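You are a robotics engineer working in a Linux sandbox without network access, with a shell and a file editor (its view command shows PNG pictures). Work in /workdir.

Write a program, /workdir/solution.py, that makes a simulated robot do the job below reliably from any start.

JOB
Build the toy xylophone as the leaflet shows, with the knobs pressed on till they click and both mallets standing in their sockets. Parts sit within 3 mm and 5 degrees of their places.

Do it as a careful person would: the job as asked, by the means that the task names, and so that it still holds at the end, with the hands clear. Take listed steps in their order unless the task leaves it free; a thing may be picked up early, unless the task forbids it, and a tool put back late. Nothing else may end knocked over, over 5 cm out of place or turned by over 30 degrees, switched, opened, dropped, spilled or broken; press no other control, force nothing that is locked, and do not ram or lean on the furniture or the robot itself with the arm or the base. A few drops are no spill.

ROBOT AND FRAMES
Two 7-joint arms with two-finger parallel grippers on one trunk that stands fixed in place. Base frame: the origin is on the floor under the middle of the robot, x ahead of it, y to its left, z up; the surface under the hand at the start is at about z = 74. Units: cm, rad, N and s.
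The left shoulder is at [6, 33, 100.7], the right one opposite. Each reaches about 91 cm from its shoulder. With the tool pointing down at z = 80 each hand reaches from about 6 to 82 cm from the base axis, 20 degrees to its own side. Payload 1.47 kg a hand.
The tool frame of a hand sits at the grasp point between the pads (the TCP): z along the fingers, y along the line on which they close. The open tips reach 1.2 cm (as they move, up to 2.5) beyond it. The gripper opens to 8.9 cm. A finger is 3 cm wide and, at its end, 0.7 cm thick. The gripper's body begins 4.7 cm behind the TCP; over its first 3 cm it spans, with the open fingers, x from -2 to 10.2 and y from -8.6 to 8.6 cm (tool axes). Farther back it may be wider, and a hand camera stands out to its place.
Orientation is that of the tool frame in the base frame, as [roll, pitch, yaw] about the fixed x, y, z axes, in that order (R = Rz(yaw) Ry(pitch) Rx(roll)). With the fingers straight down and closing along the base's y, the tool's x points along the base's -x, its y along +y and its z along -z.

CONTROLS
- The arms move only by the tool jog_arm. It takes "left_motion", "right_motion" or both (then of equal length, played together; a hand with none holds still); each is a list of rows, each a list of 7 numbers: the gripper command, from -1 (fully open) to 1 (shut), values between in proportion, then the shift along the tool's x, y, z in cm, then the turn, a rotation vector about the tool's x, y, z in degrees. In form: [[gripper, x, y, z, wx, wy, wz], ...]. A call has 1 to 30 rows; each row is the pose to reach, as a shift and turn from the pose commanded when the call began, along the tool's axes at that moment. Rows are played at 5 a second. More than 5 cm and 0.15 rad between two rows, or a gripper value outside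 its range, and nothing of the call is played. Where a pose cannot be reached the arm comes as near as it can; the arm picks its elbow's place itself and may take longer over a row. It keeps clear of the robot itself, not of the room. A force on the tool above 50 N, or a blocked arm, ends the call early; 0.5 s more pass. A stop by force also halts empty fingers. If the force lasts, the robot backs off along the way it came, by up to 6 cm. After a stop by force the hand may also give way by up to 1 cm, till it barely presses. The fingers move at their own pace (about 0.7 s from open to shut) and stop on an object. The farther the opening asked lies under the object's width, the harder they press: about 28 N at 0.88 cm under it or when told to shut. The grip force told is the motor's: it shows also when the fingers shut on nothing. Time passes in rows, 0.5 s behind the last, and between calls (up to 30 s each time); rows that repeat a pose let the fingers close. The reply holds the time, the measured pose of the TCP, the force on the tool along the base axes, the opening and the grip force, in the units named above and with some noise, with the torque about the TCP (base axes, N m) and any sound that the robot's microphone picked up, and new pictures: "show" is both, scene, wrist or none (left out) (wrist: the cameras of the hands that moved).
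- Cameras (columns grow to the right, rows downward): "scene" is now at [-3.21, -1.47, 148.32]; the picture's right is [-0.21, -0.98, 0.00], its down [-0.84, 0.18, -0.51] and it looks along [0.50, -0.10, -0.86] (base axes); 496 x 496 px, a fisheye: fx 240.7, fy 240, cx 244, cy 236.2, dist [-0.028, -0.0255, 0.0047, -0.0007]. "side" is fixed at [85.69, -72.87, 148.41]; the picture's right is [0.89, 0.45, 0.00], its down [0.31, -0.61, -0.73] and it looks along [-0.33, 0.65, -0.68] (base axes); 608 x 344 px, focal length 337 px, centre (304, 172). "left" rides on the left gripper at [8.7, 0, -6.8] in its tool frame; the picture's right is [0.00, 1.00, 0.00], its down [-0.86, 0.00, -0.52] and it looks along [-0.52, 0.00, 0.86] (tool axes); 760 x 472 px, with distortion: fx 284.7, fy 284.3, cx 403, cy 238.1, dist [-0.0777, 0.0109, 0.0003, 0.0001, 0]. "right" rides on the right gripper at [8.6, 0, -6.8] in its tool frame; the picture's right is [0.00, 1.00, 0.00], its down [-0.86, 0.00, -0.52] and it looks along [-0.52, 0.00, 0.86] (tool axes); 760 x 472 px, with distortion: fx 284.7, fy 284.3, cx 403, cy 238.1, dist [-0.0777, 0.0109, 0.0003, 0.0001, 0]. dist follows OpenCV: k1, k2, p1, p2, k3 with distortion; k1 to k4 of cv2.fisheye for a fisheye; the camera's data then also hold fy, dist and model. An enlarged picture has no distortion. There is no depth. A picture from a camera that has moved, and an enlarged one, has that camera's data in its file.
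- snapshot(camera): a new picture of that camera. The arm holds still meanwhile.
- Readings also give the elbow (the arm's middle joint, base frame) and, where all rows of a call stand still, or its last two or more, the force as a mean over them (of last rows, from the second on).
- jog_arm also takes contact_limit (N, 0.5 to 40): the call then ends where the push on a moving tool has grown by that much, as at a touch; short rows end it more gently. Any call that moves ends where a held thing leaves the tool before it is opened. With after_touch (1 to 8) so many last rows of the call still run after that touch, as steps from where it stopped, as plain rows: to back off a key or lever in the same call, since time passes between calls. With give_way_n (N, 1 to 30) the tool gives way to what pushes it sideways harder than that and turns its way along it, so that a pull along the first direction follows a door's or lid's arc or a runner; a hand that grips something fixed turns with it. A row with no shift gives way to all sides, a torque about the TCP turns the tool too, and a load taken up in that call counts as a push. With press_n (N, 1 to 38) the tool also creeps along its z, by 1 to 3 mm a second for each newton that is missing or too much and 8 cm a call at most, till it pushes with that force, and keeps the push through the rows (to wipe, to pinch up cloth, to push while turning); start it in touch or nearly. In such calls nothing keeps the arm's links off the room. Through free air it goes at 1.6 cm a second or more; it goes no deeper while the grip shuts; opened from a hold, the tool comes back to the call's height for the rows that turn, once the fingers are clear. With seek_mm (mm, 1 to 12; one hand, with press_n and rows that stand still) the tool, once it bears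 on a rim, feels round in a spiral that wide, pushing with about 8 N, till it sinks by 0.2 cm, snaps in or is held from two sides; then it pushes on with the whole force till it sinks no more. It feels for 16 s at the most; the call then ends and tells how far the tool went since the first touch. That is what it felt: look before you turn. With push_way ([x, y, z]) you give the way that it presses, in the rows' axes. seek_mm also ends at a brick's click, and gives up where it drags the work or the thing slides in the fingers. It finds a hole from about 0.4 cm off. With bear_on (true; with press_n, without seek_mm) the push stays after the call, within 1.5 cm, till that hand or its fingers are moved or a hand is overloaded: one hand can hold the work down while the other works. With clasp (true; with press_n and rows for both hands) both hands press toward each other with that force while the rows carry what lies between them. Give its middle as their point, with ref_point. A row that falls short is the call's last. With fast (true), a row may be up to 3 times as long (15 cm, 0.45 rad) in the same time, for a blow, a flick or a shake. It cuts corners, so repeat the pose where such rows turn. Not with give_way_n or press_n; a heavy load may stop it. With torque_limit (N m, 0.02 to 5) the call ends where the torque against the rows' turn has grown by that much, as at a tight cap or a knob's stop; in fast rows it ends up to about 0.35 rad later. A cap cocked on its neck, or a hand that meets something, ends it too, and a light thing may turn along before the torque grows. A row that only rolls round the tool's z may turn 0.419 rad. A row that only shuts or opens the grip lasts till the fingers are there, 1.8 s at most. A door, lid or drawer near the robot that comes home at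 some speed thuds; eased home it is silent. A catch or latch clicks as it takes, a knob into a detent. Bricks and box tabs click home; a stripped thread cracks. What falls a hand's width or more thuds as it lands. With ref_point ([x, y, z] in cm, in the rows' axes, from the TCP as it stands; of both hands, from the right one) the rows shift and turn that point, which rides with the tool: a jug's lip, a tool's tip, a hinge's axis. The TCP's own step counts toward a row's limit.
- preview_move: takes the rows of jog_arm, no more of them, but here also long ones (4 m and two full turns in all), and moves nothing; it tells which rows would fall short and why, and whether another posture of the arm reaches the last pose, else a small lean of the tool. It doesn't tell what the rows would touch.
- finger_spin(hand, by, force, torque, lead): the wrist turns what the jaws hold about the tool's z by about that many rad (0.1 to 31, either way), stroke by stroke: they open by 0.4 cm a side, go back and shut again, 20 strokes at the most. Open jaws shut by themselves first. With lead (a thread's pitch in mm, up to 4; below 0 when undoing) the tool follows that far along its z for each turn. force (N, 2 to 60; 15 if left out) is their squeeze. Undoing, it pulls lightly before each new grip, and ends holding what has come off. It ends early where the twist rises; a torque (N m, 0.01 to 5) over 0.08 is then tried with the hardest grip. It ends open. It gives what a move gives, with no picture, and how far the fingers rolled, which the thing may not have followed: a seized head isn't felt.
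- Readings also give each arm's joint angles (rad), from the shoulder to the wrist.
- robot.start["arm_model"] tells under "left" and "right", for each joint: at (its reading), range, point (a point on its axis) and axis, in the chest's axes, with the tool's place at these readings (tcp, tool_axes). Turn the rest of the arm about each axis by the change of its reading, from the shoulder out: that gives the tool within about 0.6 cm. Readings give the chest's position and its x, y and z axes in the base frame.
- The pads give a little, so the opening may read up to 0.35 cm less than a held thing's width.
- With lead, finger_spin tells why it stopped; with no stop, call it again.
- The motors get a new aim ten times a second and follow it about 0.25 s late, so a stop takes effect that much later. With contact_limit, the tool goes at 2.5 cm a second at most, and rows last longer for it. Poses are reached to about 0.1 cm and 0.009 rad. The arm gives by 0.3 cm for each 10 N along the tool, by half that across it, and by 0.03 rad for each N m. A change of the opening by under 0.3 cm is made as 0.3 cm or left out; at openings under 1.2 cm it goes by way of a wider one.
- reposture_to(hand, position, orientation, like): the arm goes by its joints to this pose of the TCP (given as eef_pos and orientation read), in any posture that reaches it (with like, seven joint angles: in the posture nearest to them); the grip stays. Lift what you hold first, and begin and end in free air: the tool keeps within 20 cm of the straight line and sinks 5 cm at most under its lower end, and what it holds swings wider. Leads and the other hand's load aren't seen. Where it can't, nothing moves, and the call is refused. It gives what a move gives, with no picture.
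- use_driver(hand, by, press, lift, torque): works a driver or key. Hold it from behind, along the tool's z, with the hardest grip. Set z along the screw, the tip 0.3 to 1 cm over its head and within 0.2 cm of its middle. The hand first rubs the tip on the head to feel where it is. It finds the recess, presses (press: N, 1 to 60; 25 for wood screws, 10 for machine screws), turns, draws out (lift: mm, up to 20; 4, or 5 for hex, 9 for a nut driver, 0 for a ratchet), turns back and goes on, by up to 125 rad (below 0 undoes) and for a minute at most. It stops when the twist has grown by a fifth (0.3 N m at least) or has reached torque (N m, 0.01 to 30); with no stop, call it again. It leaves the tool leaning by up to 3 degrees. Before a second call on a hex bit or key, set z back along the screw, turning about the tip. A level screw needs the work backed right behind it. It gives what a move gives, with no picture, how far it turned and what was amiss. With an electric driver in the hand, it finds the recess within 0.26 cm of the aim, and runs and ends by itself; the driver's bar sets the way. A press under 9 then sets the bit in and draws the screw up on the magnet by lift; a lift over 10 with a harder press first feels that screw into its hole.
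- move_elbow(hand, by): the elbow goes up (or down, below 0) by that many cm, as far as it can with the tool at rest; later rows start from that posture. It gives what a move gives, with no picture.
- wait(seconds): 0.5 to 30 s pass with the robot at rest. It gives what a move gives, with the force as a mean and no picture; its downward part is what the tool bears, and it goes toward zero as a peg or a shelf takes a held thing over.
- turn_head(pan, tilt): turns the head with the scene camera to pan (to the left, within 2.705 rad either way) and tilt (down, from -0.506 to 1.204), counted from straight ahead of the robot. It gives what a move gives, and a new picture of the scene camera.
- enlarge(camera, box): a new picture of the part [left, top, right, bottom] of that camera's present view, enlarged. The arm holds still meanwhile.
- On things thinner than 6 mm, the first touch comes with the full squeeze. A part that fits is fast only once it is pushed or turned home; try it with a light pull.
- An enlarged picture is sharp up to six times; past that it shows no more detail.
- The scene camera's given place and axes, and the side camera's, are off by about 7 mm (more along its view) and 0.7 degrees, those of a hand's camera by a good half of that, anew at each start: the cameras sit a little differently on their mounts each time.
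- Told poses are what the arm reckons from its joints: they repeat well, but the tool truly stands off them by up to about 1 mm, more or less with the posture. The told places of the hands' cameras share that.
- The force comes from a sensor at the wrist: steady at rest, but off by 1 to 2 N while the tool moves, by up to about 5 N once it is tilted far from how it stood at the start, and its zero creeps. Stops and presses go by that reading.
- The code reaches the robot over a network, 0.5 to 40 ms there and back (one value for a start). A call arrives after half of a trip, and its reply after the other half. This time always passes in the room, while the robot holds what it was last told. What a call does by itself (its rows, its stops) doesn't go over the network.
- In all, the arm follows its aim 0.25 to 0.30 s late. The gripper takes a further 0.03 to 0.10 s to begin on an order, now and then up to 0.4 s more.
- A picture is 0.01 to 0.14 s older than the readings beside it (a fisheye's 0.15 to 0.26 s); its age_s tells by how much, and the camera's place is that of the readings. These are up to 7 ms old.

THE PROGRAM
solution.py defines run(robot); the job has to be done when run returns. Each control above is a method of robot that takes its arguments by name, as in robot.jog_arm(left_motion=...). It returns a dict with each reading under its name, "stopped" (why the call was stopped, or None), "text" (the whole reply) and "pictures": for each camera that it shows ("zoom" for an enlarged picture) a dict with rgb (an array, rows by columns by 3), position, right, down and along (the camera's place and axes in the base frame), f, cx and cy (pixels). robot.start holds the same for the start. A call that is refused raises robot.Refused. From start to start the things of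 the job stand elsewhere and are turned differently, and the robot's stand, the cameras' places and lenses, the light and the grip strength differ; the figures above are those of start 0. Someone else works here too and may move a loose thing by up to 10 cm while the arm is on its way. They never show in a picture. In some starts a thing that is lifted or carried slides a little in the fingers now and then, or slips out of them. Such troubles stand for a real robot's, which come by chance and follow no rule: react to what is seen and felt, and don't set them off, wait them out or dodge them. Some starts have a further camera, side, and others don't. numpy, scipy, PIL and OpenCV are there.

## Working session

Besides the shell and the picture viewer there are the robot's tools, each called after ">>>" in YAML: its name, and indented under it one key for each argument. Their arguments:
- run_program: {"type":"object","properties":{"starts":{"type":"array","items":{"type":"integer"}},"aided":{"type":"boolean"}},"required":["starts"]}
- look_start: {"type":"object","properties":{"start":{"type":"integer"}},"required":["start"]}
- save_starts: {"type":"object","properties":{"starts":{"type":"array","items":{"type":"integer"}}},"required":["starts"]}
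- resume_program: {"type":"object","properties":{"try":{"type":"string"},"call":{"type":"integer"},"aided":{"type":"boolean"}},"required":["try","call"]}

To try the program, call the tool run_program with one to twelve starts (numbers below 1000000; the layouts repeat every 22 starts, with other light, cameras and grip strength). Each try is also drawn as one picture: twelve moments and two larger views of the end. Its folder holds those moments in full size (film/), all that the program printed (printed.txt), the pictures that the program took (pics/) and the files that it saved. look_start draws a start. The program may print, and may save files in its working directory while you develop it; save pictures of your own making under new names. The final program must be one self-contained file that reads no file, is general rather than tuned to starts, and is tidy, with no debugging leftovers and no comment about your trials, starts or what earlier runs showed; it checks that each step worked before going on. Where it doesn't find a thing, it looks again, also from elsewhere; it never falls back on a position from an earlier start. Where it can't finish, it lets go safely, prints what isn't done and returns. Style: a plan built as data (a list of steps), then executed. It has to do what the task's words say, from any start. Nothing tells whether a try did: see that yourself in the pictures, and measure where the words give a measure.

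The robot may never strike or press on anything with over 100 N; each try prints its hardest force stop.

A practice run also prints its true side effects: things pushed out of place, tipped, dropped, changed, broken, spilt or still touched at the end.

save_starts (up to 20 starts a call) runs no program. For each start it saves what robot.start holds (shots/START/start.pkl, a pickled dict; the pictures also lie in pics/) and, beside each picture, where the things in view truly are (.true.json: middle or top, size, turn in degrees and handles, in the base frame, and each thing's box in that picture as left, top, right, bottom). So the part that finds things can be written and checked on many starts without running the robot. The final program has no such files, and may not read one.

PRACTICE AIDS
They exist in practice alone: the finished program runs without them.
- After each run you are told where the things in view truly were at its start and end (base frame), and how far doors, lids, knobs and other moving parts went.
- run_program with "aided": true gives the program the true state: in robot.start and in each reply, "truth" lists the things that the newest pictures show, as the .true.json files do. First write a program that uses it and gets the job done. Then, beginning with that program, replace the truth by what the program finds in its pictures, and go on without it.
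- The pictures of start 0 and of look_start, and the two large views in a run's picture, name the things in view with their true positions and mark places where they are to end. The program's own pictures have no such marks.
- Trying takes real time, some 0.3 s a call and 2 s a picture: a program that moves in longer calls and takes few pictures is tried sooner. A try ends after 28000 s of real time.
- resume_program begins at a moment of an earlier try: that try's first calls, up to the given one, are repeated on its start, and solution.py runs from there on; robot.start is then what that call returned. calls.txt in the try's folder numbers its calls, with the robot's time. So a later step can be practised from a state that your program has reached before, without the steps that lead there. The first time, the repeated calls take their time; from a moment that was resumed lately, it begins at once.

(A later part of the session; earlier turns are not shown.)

```bash
cd /workdir && ls -la . src dev && cat src/00_head.py src/10_solid.py src/20_kit.py
```

```text
.:
total 84
drwxr-xr-x  8 agent agent  4096 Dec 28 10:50 .
drwxr-xr-x 22 root  root   4096 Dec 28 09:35 ..
drwxr-xr-x  2 agent agent  4096 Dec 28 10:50 dev
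drwxr-xr-x  2 agent agent  4096 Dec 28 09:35 pics
drwxr-xr-x 22 agent agent  4096 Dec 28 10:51 runs
drwxr-xr-x 24 agent agent  4096 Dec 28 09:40 shots
-rw-r--r--  1 agent agent 49071 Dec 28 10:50 solution.py
drwxr-xr-x  2 agent agent  4096 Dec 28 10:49 src
drwxr-xr-x  3 agent agent  4096 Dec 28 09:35 start0

dev:
total 5220
drwxr-xr-x 2 agent agent    4096 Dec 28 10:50 .
drwxr-xr-x 8 agent agent    4096 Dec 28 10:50 ..
-rw-r--r-- 1 agent agent  169797 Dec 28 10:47 a.png
-rw-r--r-- 1 agent agent    1880 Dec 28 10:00 arm_tmp.py
-rw-r--r-- 1 agent agent    1379 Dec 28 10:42 armv.py
-rw-r--r-- 1 agent agent     768 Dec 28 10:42 armv2.py
-rw-r--r-- 1 agent agent  592451 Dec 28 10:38 b.png
-rw-r--r-- 1 agent agent    3782 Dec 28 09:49 ba1.py
-rwxr-xr-x 1 agent agent     282 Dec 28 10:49 build.sh
-rw-r--r-- 1 agent agent     306 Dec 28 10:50 ed.py
-rw-r--r-- 1 agent agent     623 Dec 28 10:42 gain.py
-rw-r--r-- 1 agent agent    1613 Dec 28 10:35 handm.py
-rw-r--r-- 1 agent agent    1291 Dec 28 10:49 hooks.py
-rw-r--r-- 1 agent agent    1423 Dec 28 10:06 iktest.py
-rw-r--r-- 1 agent agent    1553 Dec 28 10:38 leaf.py
-rw-r--r-- 1 agent agent     892 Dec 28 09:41 lib0.py
-rw-r--r-- 1 agent agent     281 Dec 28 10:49 load.py
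-rw-r--r-- 1 agent agent    7364 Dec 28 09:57 measure.py
-rw-r--r-- 1 agent agent     614 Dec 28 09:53 mont.py
-rw-r--r-- 1 agent agent    1228 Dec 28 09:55 ortho0.py
-rw-r--r-- 1 agent agent    1279 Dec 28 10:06 ortho1.py
-rw-r--r-- 1 agent agent     341 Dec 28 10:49 run_survey.py
-rw-r--r-- 1 agent agent     413 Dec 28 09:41 sheet.py
-rw-r--r-- 1 agent agent 2419577 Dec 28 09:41 sheet0.png
-rw-r--r-- 1 agent agent 2036144 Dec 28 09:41 sheet1.png
-rw-r--r-- 1 agent agent     571 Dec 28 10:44 t1.py
-rw-r--r-- 1 agent agent    1063 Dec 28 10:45 t2.py
-rw-r--r-- 1 agent agent    1529 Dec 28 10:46 t3.py
-rw-r--r-- 1 agent agent     413 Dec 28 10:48 t4.py
-rw-r--r-- 1 agent agent    1025 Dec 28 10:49 t5.py
-rw-r--r-- 1 agent agent    2374 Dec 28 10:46 tfind.py
-rw-r--r-- 1 agent agent     935 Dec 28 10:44 viz.py

src:
total 68
drwxr-xr-x 2 agent agent  4096 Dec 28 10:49 .
drwxr-xr-x 8 agent agent  4096 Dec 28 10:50 ..
-rw-r--r-- 1 agent agent  2751 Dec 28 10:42 00_head.py
-rw-r--r-- 1 agent agent  3592 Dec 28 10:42 10_solid.py
-rw-r--r-- 1 agent agent  6898 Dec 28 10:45 20_kit.py
-rw-r--r-- 1 agent agent  5238 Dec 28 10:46 30_view.py
-rw-r--r-- 1 agent agent  7815 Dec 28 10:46 35_match.py
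-rw-r--r-- 1 agent agent  5351 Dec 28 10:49 40_find.py
-rw-r--r-- 1 agent agent 11416 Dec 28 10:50 50_arm.py
-rw-r--r-- 1 agent agent  4378 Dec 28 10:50 70_scene.py
"""Builds the toy xylophone of the leaflet: rails, bars, keeper strips, knobs, mallets.

Lengths are in cm and angles in rad. A pose is a 4 x 4 matrix. The parts are found by
fitting their outlines to the pictures of the hand cameras, which are calibrated first.
"""
import functools
import itertools
from dataclasses import dataclass

import cv2
import numpy as np
from scipy import ndimage
from scipy.spatial import ConvexHull, cKDTree
from scipy.spatial.transform import Rotation

TABLE_Z = 74.0
UP = np.array([0.0, 0.0, 1.0])
DEG = np.pi / 180
SIDES = (1, -1)


class Trouble(Exception):
    """Something did not go as planned."""


# ---------------------------------------------------------------- poses

def pose(at=(0, 0, 0), turn=(0, 0, 0)):
    """The pose with this place and this rotation vector."""
    T = np.eye(4)
    T[:3, :3] = cv2.Rodrigues(np.array(turn, float))[0]
    T[:3, 3] = at
    return T


def upright(x, y, z, yaw=0.0):
    return pose((x, y, z), (0, 0, yaw))


def spun(yaw):
    return pose(turn=(0, 0, yaw))


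def tool(at, yaw, pitch=0.0, roll=0.0):
    """A tool that points down, its camera toward yaw; pitch swings the tips that way."""
    return (upright(*at, yaw) @ pose(turn=(np.pi, 0, 0)) @ pose(turn=(0, pitch, 0))
            @ pose(turn=(roll, 0, 0)))


def tool_angles(T):
    """Yaw, pitch and roll of a tool."""
    return np.array([yaw_of(T), np.arcsin(T[2, 0]), np.arctan2(-T[2, 1], -T[2, 2])])


def inv(T):
    out = np.eye(4)
    out[:3, :3] = T[:3, :3].T
    out[:3, 3] = -T[:3, :3].T @ T[:3, 3]
    return out


def apply(T, points):
    return np.asarray(points, float) @ T[:3, :3].T + T[:3, 3]


def rotvec(R):
    return Rotation.from_matrix(R[:3, :3]).as_rotvec()


def twist(T):
    """Shift and rotation vector of a pose, as six numbers."""
    return np.r_[T[:3, 3], rotvec(T)]


def shifted(T, by):
    """T moved along the base axes."""
    return pose(by) @ T


def raised(T, by):
    return shifted(T, by * UP)


def yaw_of(T):
    return np.arctan2(T[1, 0], T[0, 0])


def wrap(angle):
    return (angle + np.pi) % (2 * np.pi) - np.pi


def norm(v, axis=None):
    return np.linalg.norm(v, axis=axis)


def unit(v):
    return v / np.maximum(np.linalg.norm(v, axis=-1, keepdims=True), 1e-12)


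def blend(A, B, s):
    """The pose at the share s of the way from A to B."""
    T = A @ pose(turn=s * rotvec(inv(A) @ B))
    T[:3, 3] = (1 - s) * A[:3, 3] + s * B[:3, 3]
    return T


def apart(A, B):
    """Distance and angle between two poses."""
    return norm(A[:3, 3] - B[:3, 3]), norm(rotvec(inv(A) @ B))


def grid(*axes):
    """All combinations of these coordinates, as an array of points."""
    return np.stack(np.meshgrid(*axes, indexing="ij"), -1).reshape(-1, len(axes))


# ---------------------------------------------------------------- solids

class Solid:
    """A convex body of one material."""

    def __init__(self, material, points):
        hull = ConvexHull(points)
        self.material, self.points = material, np.asarray(points, float)
        self.planes = np.unique(hull.equations.round(6), axis=0)
        self.centre = (self.points.min(0) + self.points.max(0)) / 2
        self.radius = norm(self.points - self.centre, 1).max()
        face, corner = np.nonzero(hull.neighbors > np.arange(len(hull.neighbors))[:, None])
        ends = np.stack([hull.simplices[face, (corner + k) % 3] for k in (1, 2)], 1)
        sides = hull.equations[np.stack([face, hull.neighbors[face, corner]], 1)]
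        crease = norm(sides[:, 0] - sides[:, 1], 1) > 1e-5
        self.edges, self.sides = self.points[ends[crease]], sides[crease]

    def moved(self, T):
        return Solid(self.material, apply(T, self.points))

    def outline(self, eye):
        """The edges that form the outline, as seen from a point."""
        facing = self.sides[..., :3] @ eye + self.sides[..., 3] > 0
        return self.edges[facing[:, 0] != facing[:, 1]]

    def hit(self, eye, rays):
        """How far each unit ray from the eye runs till it enters the body."""
        depth = np.full(len(rays), np.inf)
        to_centre = self.centre - eye
        near = np.nonzero(to_centre @ to_centre - (rays @ to_centre) ** 2 < self.radius ** 2)[0]
        if len(near):
            slope = rays[near] @ self.planes[:, :3].T
            slope[np.abs(slope) < 1e-9] = 1e-9
            t = -(self.planes[:, :3] @ eye + self.planes[:, 3]) / slope
            enter = np.where(slope < 0, t, 0).max(1)
            leave = np.where(slope > 0, t, np.inf).min(1)
            depth[near] = np.where(enter < leave, enter, np.inf)
        return depth

    def distance(self, points):
        """A lower bound for the distance of each point from the body, below 0 inside."""
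        return (points @ self.planes[:, :3].T + self.planes[:, 3]).max(-1)

    def skin(self):
        """Points spread over the surface."""
        step = np.clip(self.radius / 20, 0.45, 1.0)
        points = grid(*(np.linspace(a, b, int((b - a) / step) + 2)
                        for a, b in zip(self.points.min(0), self.points.max(0))))
        outside = points @ self.planes[:, :3].T + self.planes[:, 3]
        nearest, by = outside.argmax(1), outside.max(1)
        onto = points - by[:, None] * self.planes[nearest, :3]
        return onto[np.abs(by) < step / 2]


def box(material, xs, ys, zs):
    return Solid(material, grid(xs, ys, zs))


def ring(x, y, z, radius, sides):
    a = np.arange(sides) * 2 * np.pi / sides
    radius *= 2 / (1 + np.cos(np.pi / sides))
    return np.c_[x + radius * np.cos(a), y + radius * np.sin(a), np.full(sides, z)]


def lathe(material, x, y, profile, sides=20):
    """A turned body round an upright axis; the profile lists (radius, height)."""
    return Solid(material, np.concatenate([ring(x, y, z, r, sides) for r, z in profile]))


def cast(scene, eye, rays):
    """Depth and material of what each ray meets first; a scene lists (pose, solids)."""
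    depth, material = np.full(len(rays), np.inf), np.full(len(rays), "table", "U8")
    for T, solids in scene:
        own_eye, own_rays = apply(inv(T), eye), rays @ T[:3, :3]
        for solid in solids:
            t = solid.hit(own_eye, own_rays)
            nearer = t < depth
            depth[nearer], material[nearer] = t[nearer], solid.material
    return depth, material


# ---------------------------------------------------------------- the kit and the plan

PLATE_TOP, FELT_TOP, SOCKET_TOP, PIN_TOP = 1.6, 2.9, 4.2, 4.45
BLOCK_TOP, KEEPER_TOP, POST_TOP = 4.5, 5.5, 6.5
POSTS = np.array([(-14.5, 4.347), (11.1, 2.581)])
SOCKET = (14.7, 2.0)
BAR_COLOURS = ("red", "orange", "yellow", "green", "teal", "blue", "purple", "pink")


@dataclass(eq=False)
class Kind:
    """A sort of thing: its shape, the colours it is found by, and how it is gripped."""
    name: str
    solids: list
    paints: tuple
    count: int = 1
    turns: int = 2              # how many turns about its z leave it as it was
    width: float = 0.0          # between the pads
    grip: tuple = (0.0, 0.0)    # the heights between which the pads lie on it
    offsets: tuple = (0.0,)     # grip places along it, the best first

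    def bounds(self):
        points = np.concatenate([solid.points for solid in self.solids])
        return np.array([points.min(0), points.max(0)])

    @property
    def round(self):
        return self.turns > 2


@dataclass(eq=False)
class Thing:
    kind: Kind
    pose: np.ndarray
    solids: list

    @property
    def place(self):
        return self.pose[:3, 3]

    @property
    def skin(self):
        return apply(self.pose, np.concatenate([solid.skin for solid in self.solids]))


def hole(x, y, z, radius, material="black"):
    return lathe(material, x, y, [(radius, z - 0.01), (radius, z + 0.003)], 14)


def base_solids():
    corners = [(-15.46, 5.67), (15.46, 3.28)]
    solids = [Solid("wood", np.concatenate([ring(x, s * y, z, 1.2, 32) for x, y in corners
                                            for s in SIDES for z in (0.3, PLATE_TOP)]))]
    post = [(0.3, PLATE_TOP), (0.3, POST_TOP - 0.4), (0.13, POST_TOP)]
    for s in SIDES:
        solids += [lathe("steel", x, s * y, post) for x, y in POSTS]
        solids += [lathe("wood", SOCKET[0], s * SOCKET[1], [(1.0, PLATE_TOP), (1.0, SOCKET_TOP)])]
    return solids


def rail_solids():
    solids = [box("brown", (-11.87, 11.87), (-0.69, 0.69), (0, 1.15)),
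              box("white", (-11.87, 11.87), (-0.5, 0.5), (1.15, 1.3))]
    for s in SIDES:
        solids += [box("brown", (s * 11.87, s * 13.84), (-0.69, 0.69), (0, 2.9)),
                   hole(s * 12.83, 0, 2.9, 0.35)]
    pin = [(0.2, 1.3), (0.2, 2.5), (0.08, 2.85)]
    return solids + [lathe("steel", (k - 3.5) * 2.807, 0, pin, 10) for k in range(8)]


def strip_solids(material, length, width, holes_at, hole_radius):
    return ([box(material, (-length / 2, length / 2), (-width / 2, width / 2), (0, 1))]
            + [hole(s * holes_at, 0, 1, hole_radius) for s in SIDES])


def knob_solids():
    dome = [(0.2 + 0.7 * np.cos(a), 1.1 + 0.6 * np.sin(a)) for a in np.linspace(0, np.pi / 2, 5)]
    return [lathe("black", 0, 0, [(0.9, 0)] + dome)]


def mallet_solids():
    head = [(1.1 * np.cos(a), 13.9 + 1.1 * np.sin(a)) for a in np.linspace(-1.45, 1.45, 11)]
    return [lathe("red", 0, 0, head), lathe("wood", 0, 0, [(0.3, 0), (0.3, 13)], 14)]


def bar_kind(colour, length):
    return Kind(f"{colour} bar", strip_solids(colour, length, 2.4, 0.276 * length, 0.275),
                (colour,), width=2.4, grip=(0.25, 1.0), offsets=(0, -2, 2, -4, 4))


LONG_GRIPS = (4.5, 6, 3, 1.5, 0, -2, -4, 7.5, -6)
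BASE = Kind("base", base_solids(), ("wood",), turns=1)
RAIL = Kind("rail", rail_solids(), ("brown", "walnut", "white", "grey"), count=2, width=1.38,
            grip=(0.2, 1.15), offsets=LONG_GRIPS)
BARS = [bar_kind(colour, 15 - 0.7 * k) for k, colour in enumerate(BAR_COLOURS)]
KEEPER = Kind("keeper strip", strip_solids("white", 27.68, 1.38, 12.83, 0.35), ("white", "grey"),
              count=2, width=1.38, grip=(0.2, 1.0), offsets=LONG_GRIPS)
KNOB = Kind("knob", knob_solids(), ("black",), count=4, turns=18, width=1.8, grip=(0.2, 1.2))
MALLET = Kind("mallet", mallet_solids(), ("red",), count=2, turns=18, width=2.2, grip=(12.6, 15.2))
HOLDER = Kind("mallet holder", [box("walnut", (-4.5, 4.5), (-2.6, 2.6), (0, 4))],
              ("walnut", "brown"))
LEAFLET = Kind("leaflet", [Solid("white", [(x, s * 21.2, z) for s in SIDES for x, z in
                                           ((0, 0), (17, 29), (19.5, 29), (19.5, 0))])],
               ("white", "grey"))
PARTS = [RAIL, *BARS, KEEPER, KNOB, MALLET]


@dataclass(frozen=True, eq=False)
class Step:
    """Parts of one kind go into these seats, given in the frame of the base."""
    kind: Kind
    seats: list
    entry: float            # the height at which the part meets its posts, pins or socket
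    release: float          # the height at which the fingers let go of it
    click: bool = False     # it has to be pressed till it clicks


def strip_seats(z):
    (x, y), (dx, dy) = POSTS.mean(0), POSTS[1] - POSTS[0]
    return [upright(x, s * y, z, s * np.arctan2(dy, dx)) for s in SIDES]


PLAN = [
    Step(RAIL, strip_seats(PLATE_TOP), POST_TOP, PLATE_TOP + 0.2),
    *(Step(bar, [upright(-11.5 + 2.8 * k, 0, FELT_TOP, np.pi / 2)], PIN_TOP, FELT_TOP + 0.88)
      for k, bar in enumerate(BARS)),
    Step(KEEPER, strip_seats(BLOCK_TOP), POST_TOP, BLOCK_TOP + 0.2),
    Step(KNOB, [upright(x, s * y, KEEPER_TOP) for x, y in POSTS for s in SIDES],
         POST_TOP, KEEPER_TOP, click=True),
    Step(MALLET, [upright(SOCKET[0], s * SOCKET[1], PLATE_TOP) for s in SIDES],
         SOCKET_TOP, PLATE_TOP + 0.3),
]


# ---------------------------------------------------------------- the hand

OPEN = 8.88
CAMERA = pose((8.66, 0, -6.73), (0, -31.1 * DEG, 0)) @ spun(np.pi / 2)
HAND_BODY = [
    Solid("hand", [*grid((-2.3, 2.6), (-5.1, 5.1), [-4.7]), *grid((-3.5, 3.7), (-5, 5), [-12]),
                   *grid((-3.7, 3.7), (-4.4, 4.4), [-15.5])]),
    box("hand", (-5.7, -3), (-1.9, 1.9), (-12.1, -8.1)),
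    lathe("hand", 0, 0, [(4.6, -15), (4.6, -20)], 12),
]
CAMERA_BODY = [
    Solid("hand", [(x, s * 1.4, z) for s in SIDES for x, z in
                   ((7.4, -7.8), (9.9, -6.5), (11.2, -8.7), (8.9, -10), (3.6, -12.9), (3.6, -11.4))]),
]


def tip_of(gap):
    """How far the fingertips reach beyond the TCP."""
    return np.sqrt(5.5 ** 2 - (gap / 2 - 0.9) ** 2) - 3.02


@functools.lru_cache(maxsize=None)
def finger_solids(gap):
    half, tip = gap / 2, tip_of(gap)
    knuckle = np.interp(gap, (0, 2.5, OPEN), (5.3, 6.5, 8.8)), -3.7 - 0.35 * gap
    link = [(half, tip - 4.1), (half + 1.5, tip - 4.1), knuckle, (5, -5 - 0.45 * gap), (1.5, -4.7)]
    solids = []
    for s in SIDES:
        solids += [box("finger", (-1.5, 1.5), (s * half, s * (half + 0.68)), (tip - 4.2, tip)),
                   box("finger", (-1.25, 1.25), (s * (half + 0.6), s * (half + 1.35)),
                       (tip - 4.7, tip - 1.1)),
                   Solid("hand", [(x, s * y, z) for x in (-1.55, 1.55) for y, z in link])]
    return solids


def hand_solids(gap):
    return finger_solids(round(gap, 1)) + HAND_BODY
```

```bash
cd /workdir && cat src/30_view.py src/35_match.py
```

```text
# ---------------------------------------------------------------- pictures

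COLOURS = {
    "table": (135, 168, 138), "wood": (178, 146, 96), "brown": (72, 50, 38),
    "white": (190, 190, 176), "grey": (122, 126, 112), "black": (36, 39, 37),
    "red": (160, 52, 45), "orange": (203, 115, 55), "yellow": (185, 156, 36),
    "green": (44, 119, 55), "teal": (52, 147, 137), "blue": (52, 88, 150),
    "purple": (94, 61, 122), "pink": (199, 118, 147), "walnut": (98, 74, 53),
}


def hue_space(rgb):
    """Two colour ratios and a damped brightness, so that shade matters little."""
    r, g, b = np.moveaxis(np.log(np.maximum(np.asarray(rgb, np.float32), 0) + 8), -1, 0)
    return np.stack([r - g, b - g, 0.13 * (r + g + b)], -1)


HUES = {name: hue_space(rgb) for name, rgb in COLOURS.items()}


def unlike(hues, wanted):
    """How far hues lie from a material's, allowing for shade and some shine."""
    off = hues - wanted
    light = off[..., 2] - np.clip(off[..., 2], -0.2, 0.06)
    strength = np.hypot(wanted[..., 0], wanted[..., 1])
    paler = -(off[..., 0] * wanted[..., 0] + off[..., 1] * wanted[..., 1]) / strength
    shine = np.clip(paler, 0, 0.5 * np.maximum(strength - 0.4, 0))
    return np.sqrt(off[..., 0] ** 2 + off[..., 1] ** 2 + 1.5 * light ** 2
                   - shine * (2 * paler - shine) + 1e-6)


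def balance(rgb, gain):
    """The gains that give the table its usual colour, starting from the last ones."""
    pixels = rgb[::6, ::6].reshape(-1, 3).astype(np.float32)
    for width in (0.2, 0.1):
        table = norm(hue_space(pixels * gain) - HUES["table"], 1) < width
        if table.mean() > 0.08:
            gain = np.float32(COLOURS["table"] / np.median(pixels[table], 0))
    return gain


class View:
    """A picture of a hand camera; the mount says how that camera differs from its told pose."""

    def __init__(self, picture, gain, mount, gap):
        self.told = pose(picture["position"])
        axes = np.array([picture[k] for k in ("right", "down", "along")]).T
        self.told[:3, :3] = Rotation.from_matrix(axes).as_matrix()
        self.tool = self.told @ inv(CAMERA)
        self.pose = self.told @ mount
        self.focal = np.array([picture["f"], picture.get("fy", picture["f"])])
        self.centre = np.array([picture["cx"], picture["cy"]]) - 0.5
        self.dist = np.array(picture.get("dist", np.zeros(5)), float)
        self.rgb = np.asarray(picture["rgb"], np.float32) * gain
        self.size = np.array(self.rgb.shape[1::-1])
        self.own = [(self.tool, hand_solids(gap))]

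    @property
    def eye(self):
        return self.pose[:3, 3]

    def distorted(self, xy):
        k1, k2, p1, p2, k3 = self.dist
        x, y = xy[..., 0], xy[..., 1]
        r = x * x + y * y
        s = 1 + r * (k1 + r * (k2 + r * k3))
        return np.stack([x * s + 2 * p1 * x * y + p2 * (r + 2 * x * x),
                         y * s + 2 * p2 * x * y + p1 * (r + 2 * y * y)], -1)

    def project(self, points):
        local = apply(inv(self.pose), points)
        xy = np.clip(local[..., :2] / np.maximum(local[..., 2:], 1e-3), -2.5, 2.5)
        return self.distorted(xy) * self.focal + self.centre

    def rays(self, pixels):
        seen = (np.asarray(pixels, float) - self.centre) / self.focal
        xy = seen.copy()
        for _ in range(8):
            xy += seen - self.distorted(xy)
        return unit(np.concatenate([xy, np.ones_like(xy[..., :1])], -1)) @ self.pose[:3, :3].T

    def on_plane(self, pixels, z):
        rays = self.rays(pixels)
        return self.eye + rays * (z - self.eye[2]) / np.minimum(rays[..., 2:], -1e-3)

    def inside(self, pixels, margin=4):
        return ((pixels > margin) & (pixels < self.size - 1 - margin)).all(-1)

    def sample(self, pixels):
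        """The colours at a 2-d array of pixels."""
        return cv2.remap(self.rgb, pixels.astype(np.float32), None, cv2.INTER_LINEAR,
                         borderMode=cv2.BORDER_REPLICATE)

    def labels(self):
        """For each pixel, the index of the likest material, or -1."""
        hues = hue_space(cv2.GaussianBlur(self.rgb, (0, 0), 0.7))
        distances = np.array([unlike(hues, hue) for hue in HUES.values()])
        return np.where(distances.min(0) < 0.45, distances.argmin(0), -1).astype(np.int8)

    def mask(self, materials):
        return np.isin(self.labels, [list(HUES).index(m) for m in materials]).astype(np.uint8)

    def silhouette(self, scene, grow):
        """The pixels that the solids of a scene cover, grown by so many pixels."""
        covered = np.zeros(self.size[::-1], np.uint8)
        share = np.linspace(0, 1, 6)[:, None, None]
        for T, solids in scene:
            for solid in solids:
                edges = solid.outline(apply(inv(T), self.eye))
                points = apply(T, share * edges[:, 0] + (1 - share) * edges[:, 1]).reshape(-1, 3)
                points = points[(points - self.eye) @ self.pose[:3, 2] > 1]
                if len(points) > 2:
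                    corners = cv2.convexHull(self.project(points).round().astype(np.int32))
                    cv2.fillConvexPoly(covered, corners, 1)
        return cv2.dilate(covered, np.ones((2 * grow + 1,) * 2, np.uint8))


# ---------------------------------------------------------------- fitting outlines

@dataclass
class Matches:
    """Points on the outline of a thing, and where a picture shows that outline."""
    view: View
    points: np.ndarray
    normals: np.ndarray
    pixels: np.ndarray
    weights: np.ndarray
    expected: int

    def errors(self, T):
        return ((self.view.project(apply(T, self.points)) - self.pixels) * self.normals).sum(1)

    def slopes(self, T, frame):
        """How the errors change as the thing shifts and turns in the axes of a frame."""
        errors = self.errors(T)
        by_shift = np.stack([(self.errors(shifted(T, 1e-3 * axis)) - errors) / 1e-3
                             for axis in frame[:3, :3].T], 1)
        return np.c_[by_shift, np.cross(apply(inv(frame) @ T, self.points), by_shift)]


def outline_points(view, T, solids, spacing):
    """Evenly spread points on the outlines, with their directions and materials."""
    eye = apply(inv(T), view.eye)
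    points, tangents, materials = [], [], []
    for solid in solids:
        edges = solid.outline(eye)
        lengths = norm(unit(edges[:, 1] - eye) - unit(edges[:, 0] - eye), 1) * view.focal[0]
        ends = np.cumsum(lengths)
        along = np.arange(spacing / 2, lengths.sum(), spacing)
        k = np.minimum(np.searchsorted(ends, along), len(ends) - 1)
        share = (ends[k] - along) / lengths[k]
        points.append(edges[k, 1] + share[:, None] * (edges[k, 0] - edges[k, 1]))
        tangents.append(unit(edges[k, 1] - edges[k, 0]))
        materials += [solid.material] * len(k)
    return np.concatenate(points), np.concatenate(tangents), np.array(materials, "U8")


def clear_outline(view, T, solids, scene, spacing):
    """The outline points that show between two materials, with their outward normals."""
    points, tangents, own = outline_points(view, T, solids, spacing)
    world = apply(T, points)
    pixels = view.project(world)
    step = unit(view.project(apply(T, points + 0.01 * tangents)) - pixels)
    normals = step[:, ::-1] * (1, -1)
    keep = view.inside(pixels) & ((world - view.eye) @ view.pose[:3, 2] > 2)
    points, own, world, pixels, normals = (a[keep] for a in (points, own, world, pixels, normals))
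    offsets = np.array([0, -2.6, -0.8, 0.8, 2.6])
    rays = view.rays(pixels + offsets[:, None, None] * normals)
    depth, seen = cast([(T, solids)] + scene + view.own, view.eye, rays.reshape(-1, 3))
    depth, seen = depth.reshape(5, -1), seen.reshape(5, -1)
    flip = seen[3] == own
    other = np.where(flip, seen[2], seen[3])
    keep = ((depth[0] > norm(world - view.eye, 1) - 0.15) & (seen[1] == seen[2])
            & (seen[3] == seen[4]) & ((seen[2] == own) != flip)
            & np.isin(own, list(HUES)) & np.isin(other, list(HUES)))
    normals = np.where(flip[:, None], -normals, normals)
    return points[keep], pixels[keep], normals[keep], own[keep], other[keep]


def edge_within(window):
    """Where a run of colours, half a pixel apart, changes; shade on the inner side is discounted."""
    inner, outer = window[:, 1:3].mean(1), window[:, -3:-1].mean(1)
    noise = (3 ** 2 * np.eye(3) + 0.15 ** 2 * inner[:, :, None] * inner[:, None]
             + 0.03 ** 2 * outer[:, :, None] * outer[:, None])
    axis = np.linalg.solve(noise, (inner - outer)[..., None])[..., 0]
    contrast = np.maximum((axis * (inner - outer)).sum(1), 1e-6)
    share = ((window[:, 3:-3] - outer[:, None]) * axis[:, None]).sum(2) / contrast[:, None]
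    return (np.clip(share, -0.1, 1.1) - 0.5).sum(1) / 2, np.sqrt(contrast)


def match(view, T, solids, scene, reach):
    """Looks for the outline of a thing within `reach` pixels of where the pose T puts it."""
    spacing = 3.0 if len(solids) < 5 else 5.0
    points, pixels, normals, own, other = clear_outline(view, T, solids, scene, spacing)
    if not len(points):
        return Matches(view, points, normals, pixels, np.zeros(0), 0)
    pad = 6
    s = np.arange(-2 * int(reach) - pad, 2 * int(reach) + pad + 1) / 2
    line = pixels[:, None] + s[:, None] * normals[:, None]
    beside = normals[:, None, ::-1] * (1, -1)
    profile = sum(view.sample(line + k * beside) for k in (-1, 0, 1)) / 3
    hues = hue_space(profile)
    from_own, from_other = (unlike(hues, np.array([HUES[m] for m in side])[:, None])
                            for side in (own, other))
    likeness = (from_other + 0.03) / (from_own + from_other + 0.06)
    at = np.arange(pad, len(s) - pad)
    drop = sum(likeness[:, at - k] - likeness[:, at + k] for k in (1, 2, 3, 4)) / 4
    fitting = np.exp(-(from_own[:, at - 4] / 0.6) ** 2 - (from_other[:, at + 5] / 0.8) ** 2)
    score = drop * fitting * (1 - 0.3 * (s[at] / (reach + 1)) ** 2)
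    best = score.argmax(1)
    window = profile[np.arange(len(points))[:, None], at[best][:, None] + np.arange(-pad, pad + 1)]
    offset, contrast = edge_within(window)
    found = s[at[best]] + offset
    good = (score.max(1) > 0.13) & (contrast > 2)
    weights = np.clip(contrast / 8, 0, 1)
    return Matches(view, points[good], normals[good], (pixels + found[:, None] * normals)[good],
                   weights[good], len(points))


class Estimate:
    """A pose being fitted: a guess, and how far it may be off along and about a frame's axes."""

    def __init__(self, guess, spread, solids=(), frame=None):
        self.guess, self.spread, self.solids = guess, np.array(spread, float), solids
        self.frame = guess if frame is None else frame
        self.change = np.zeros(6)
        self.seen = self.expected = 0

    @property
    def pose(self):
        return self.frame @ pose(self.change[:3], self.change[3:]) @ inv(self.frame) @ self.guess

    @property
    def share(self):
        """The share of its outline that the pictures show where it should be."""
        return self.seen / (self.expected + 4)


def resting(T, solids, spread=(3, 3, 0.06, 0.004, 0.004, 0.3)):
    """The estimate for a thing that may have shifted and turned on its support."""
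    return Estimate(T, spread, solids, pose(T[:3, 3]))


def fit(views, estimates, scene, reaches=(12, 6, 3, 2), mount=None):
    """Fits the estimates to the pictures, and with them the camera's mount, if one is given."""
    unknowns = estimates + [mount] * (mount is not None)
    prior = np.concatenate([e.spread for e in unknowns]) ** -2.0
    for reach in reaches:
        found = [(k, match(view, e.pose, e.solids, scene + [
            (o.pose, o.solids) for o in estimates if o is not e], reach))
            for k, e in enumerate(estimates) for view in views]
        for width in np.geomspace(reach, max(reach / 4, 0.7), 4):
            change = np.concatenate([e.change for e in unknowns])
            H, g = np.diag(prior), prior * change
            for k, matches in found:
                T = estimates[k].pose
                errors = matches.errors(T)
                J = np.zeros((len(errors), len(prior)))
                J[:, 6 * k:6 * k + 6] = matches.slopes(T, T @ inv(estimates[k].guess)
                                                       @ estimates[k].frame)
                if mount:
                    J[:, -6:] = -matches.slopes(T, matches.view.pose)
                weights = (matches.weights / (1 + (errors / width) ** 2) / max(width, 1.2)) ** 2
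                H, g = H + J.T @ (J * weights[:, None]), g + J.T @ (weights * errors)
            for e, step in zip(unknowns, np.linalg.solve(H, g).reshape(-1, 6)):
                e.change = e.change - step
            for view in views if mount else ():
                view.pose = view.told @ mount.pose
    for k, e in enumerate(estimates):
        own = [matches for j, matches in found if j == k]
        e.seen = sum(int((np.abs(m.errors(e.pose)) < 1.2).sum()) for m in own)
        e.expected = sum(m.expected for m in own)
```

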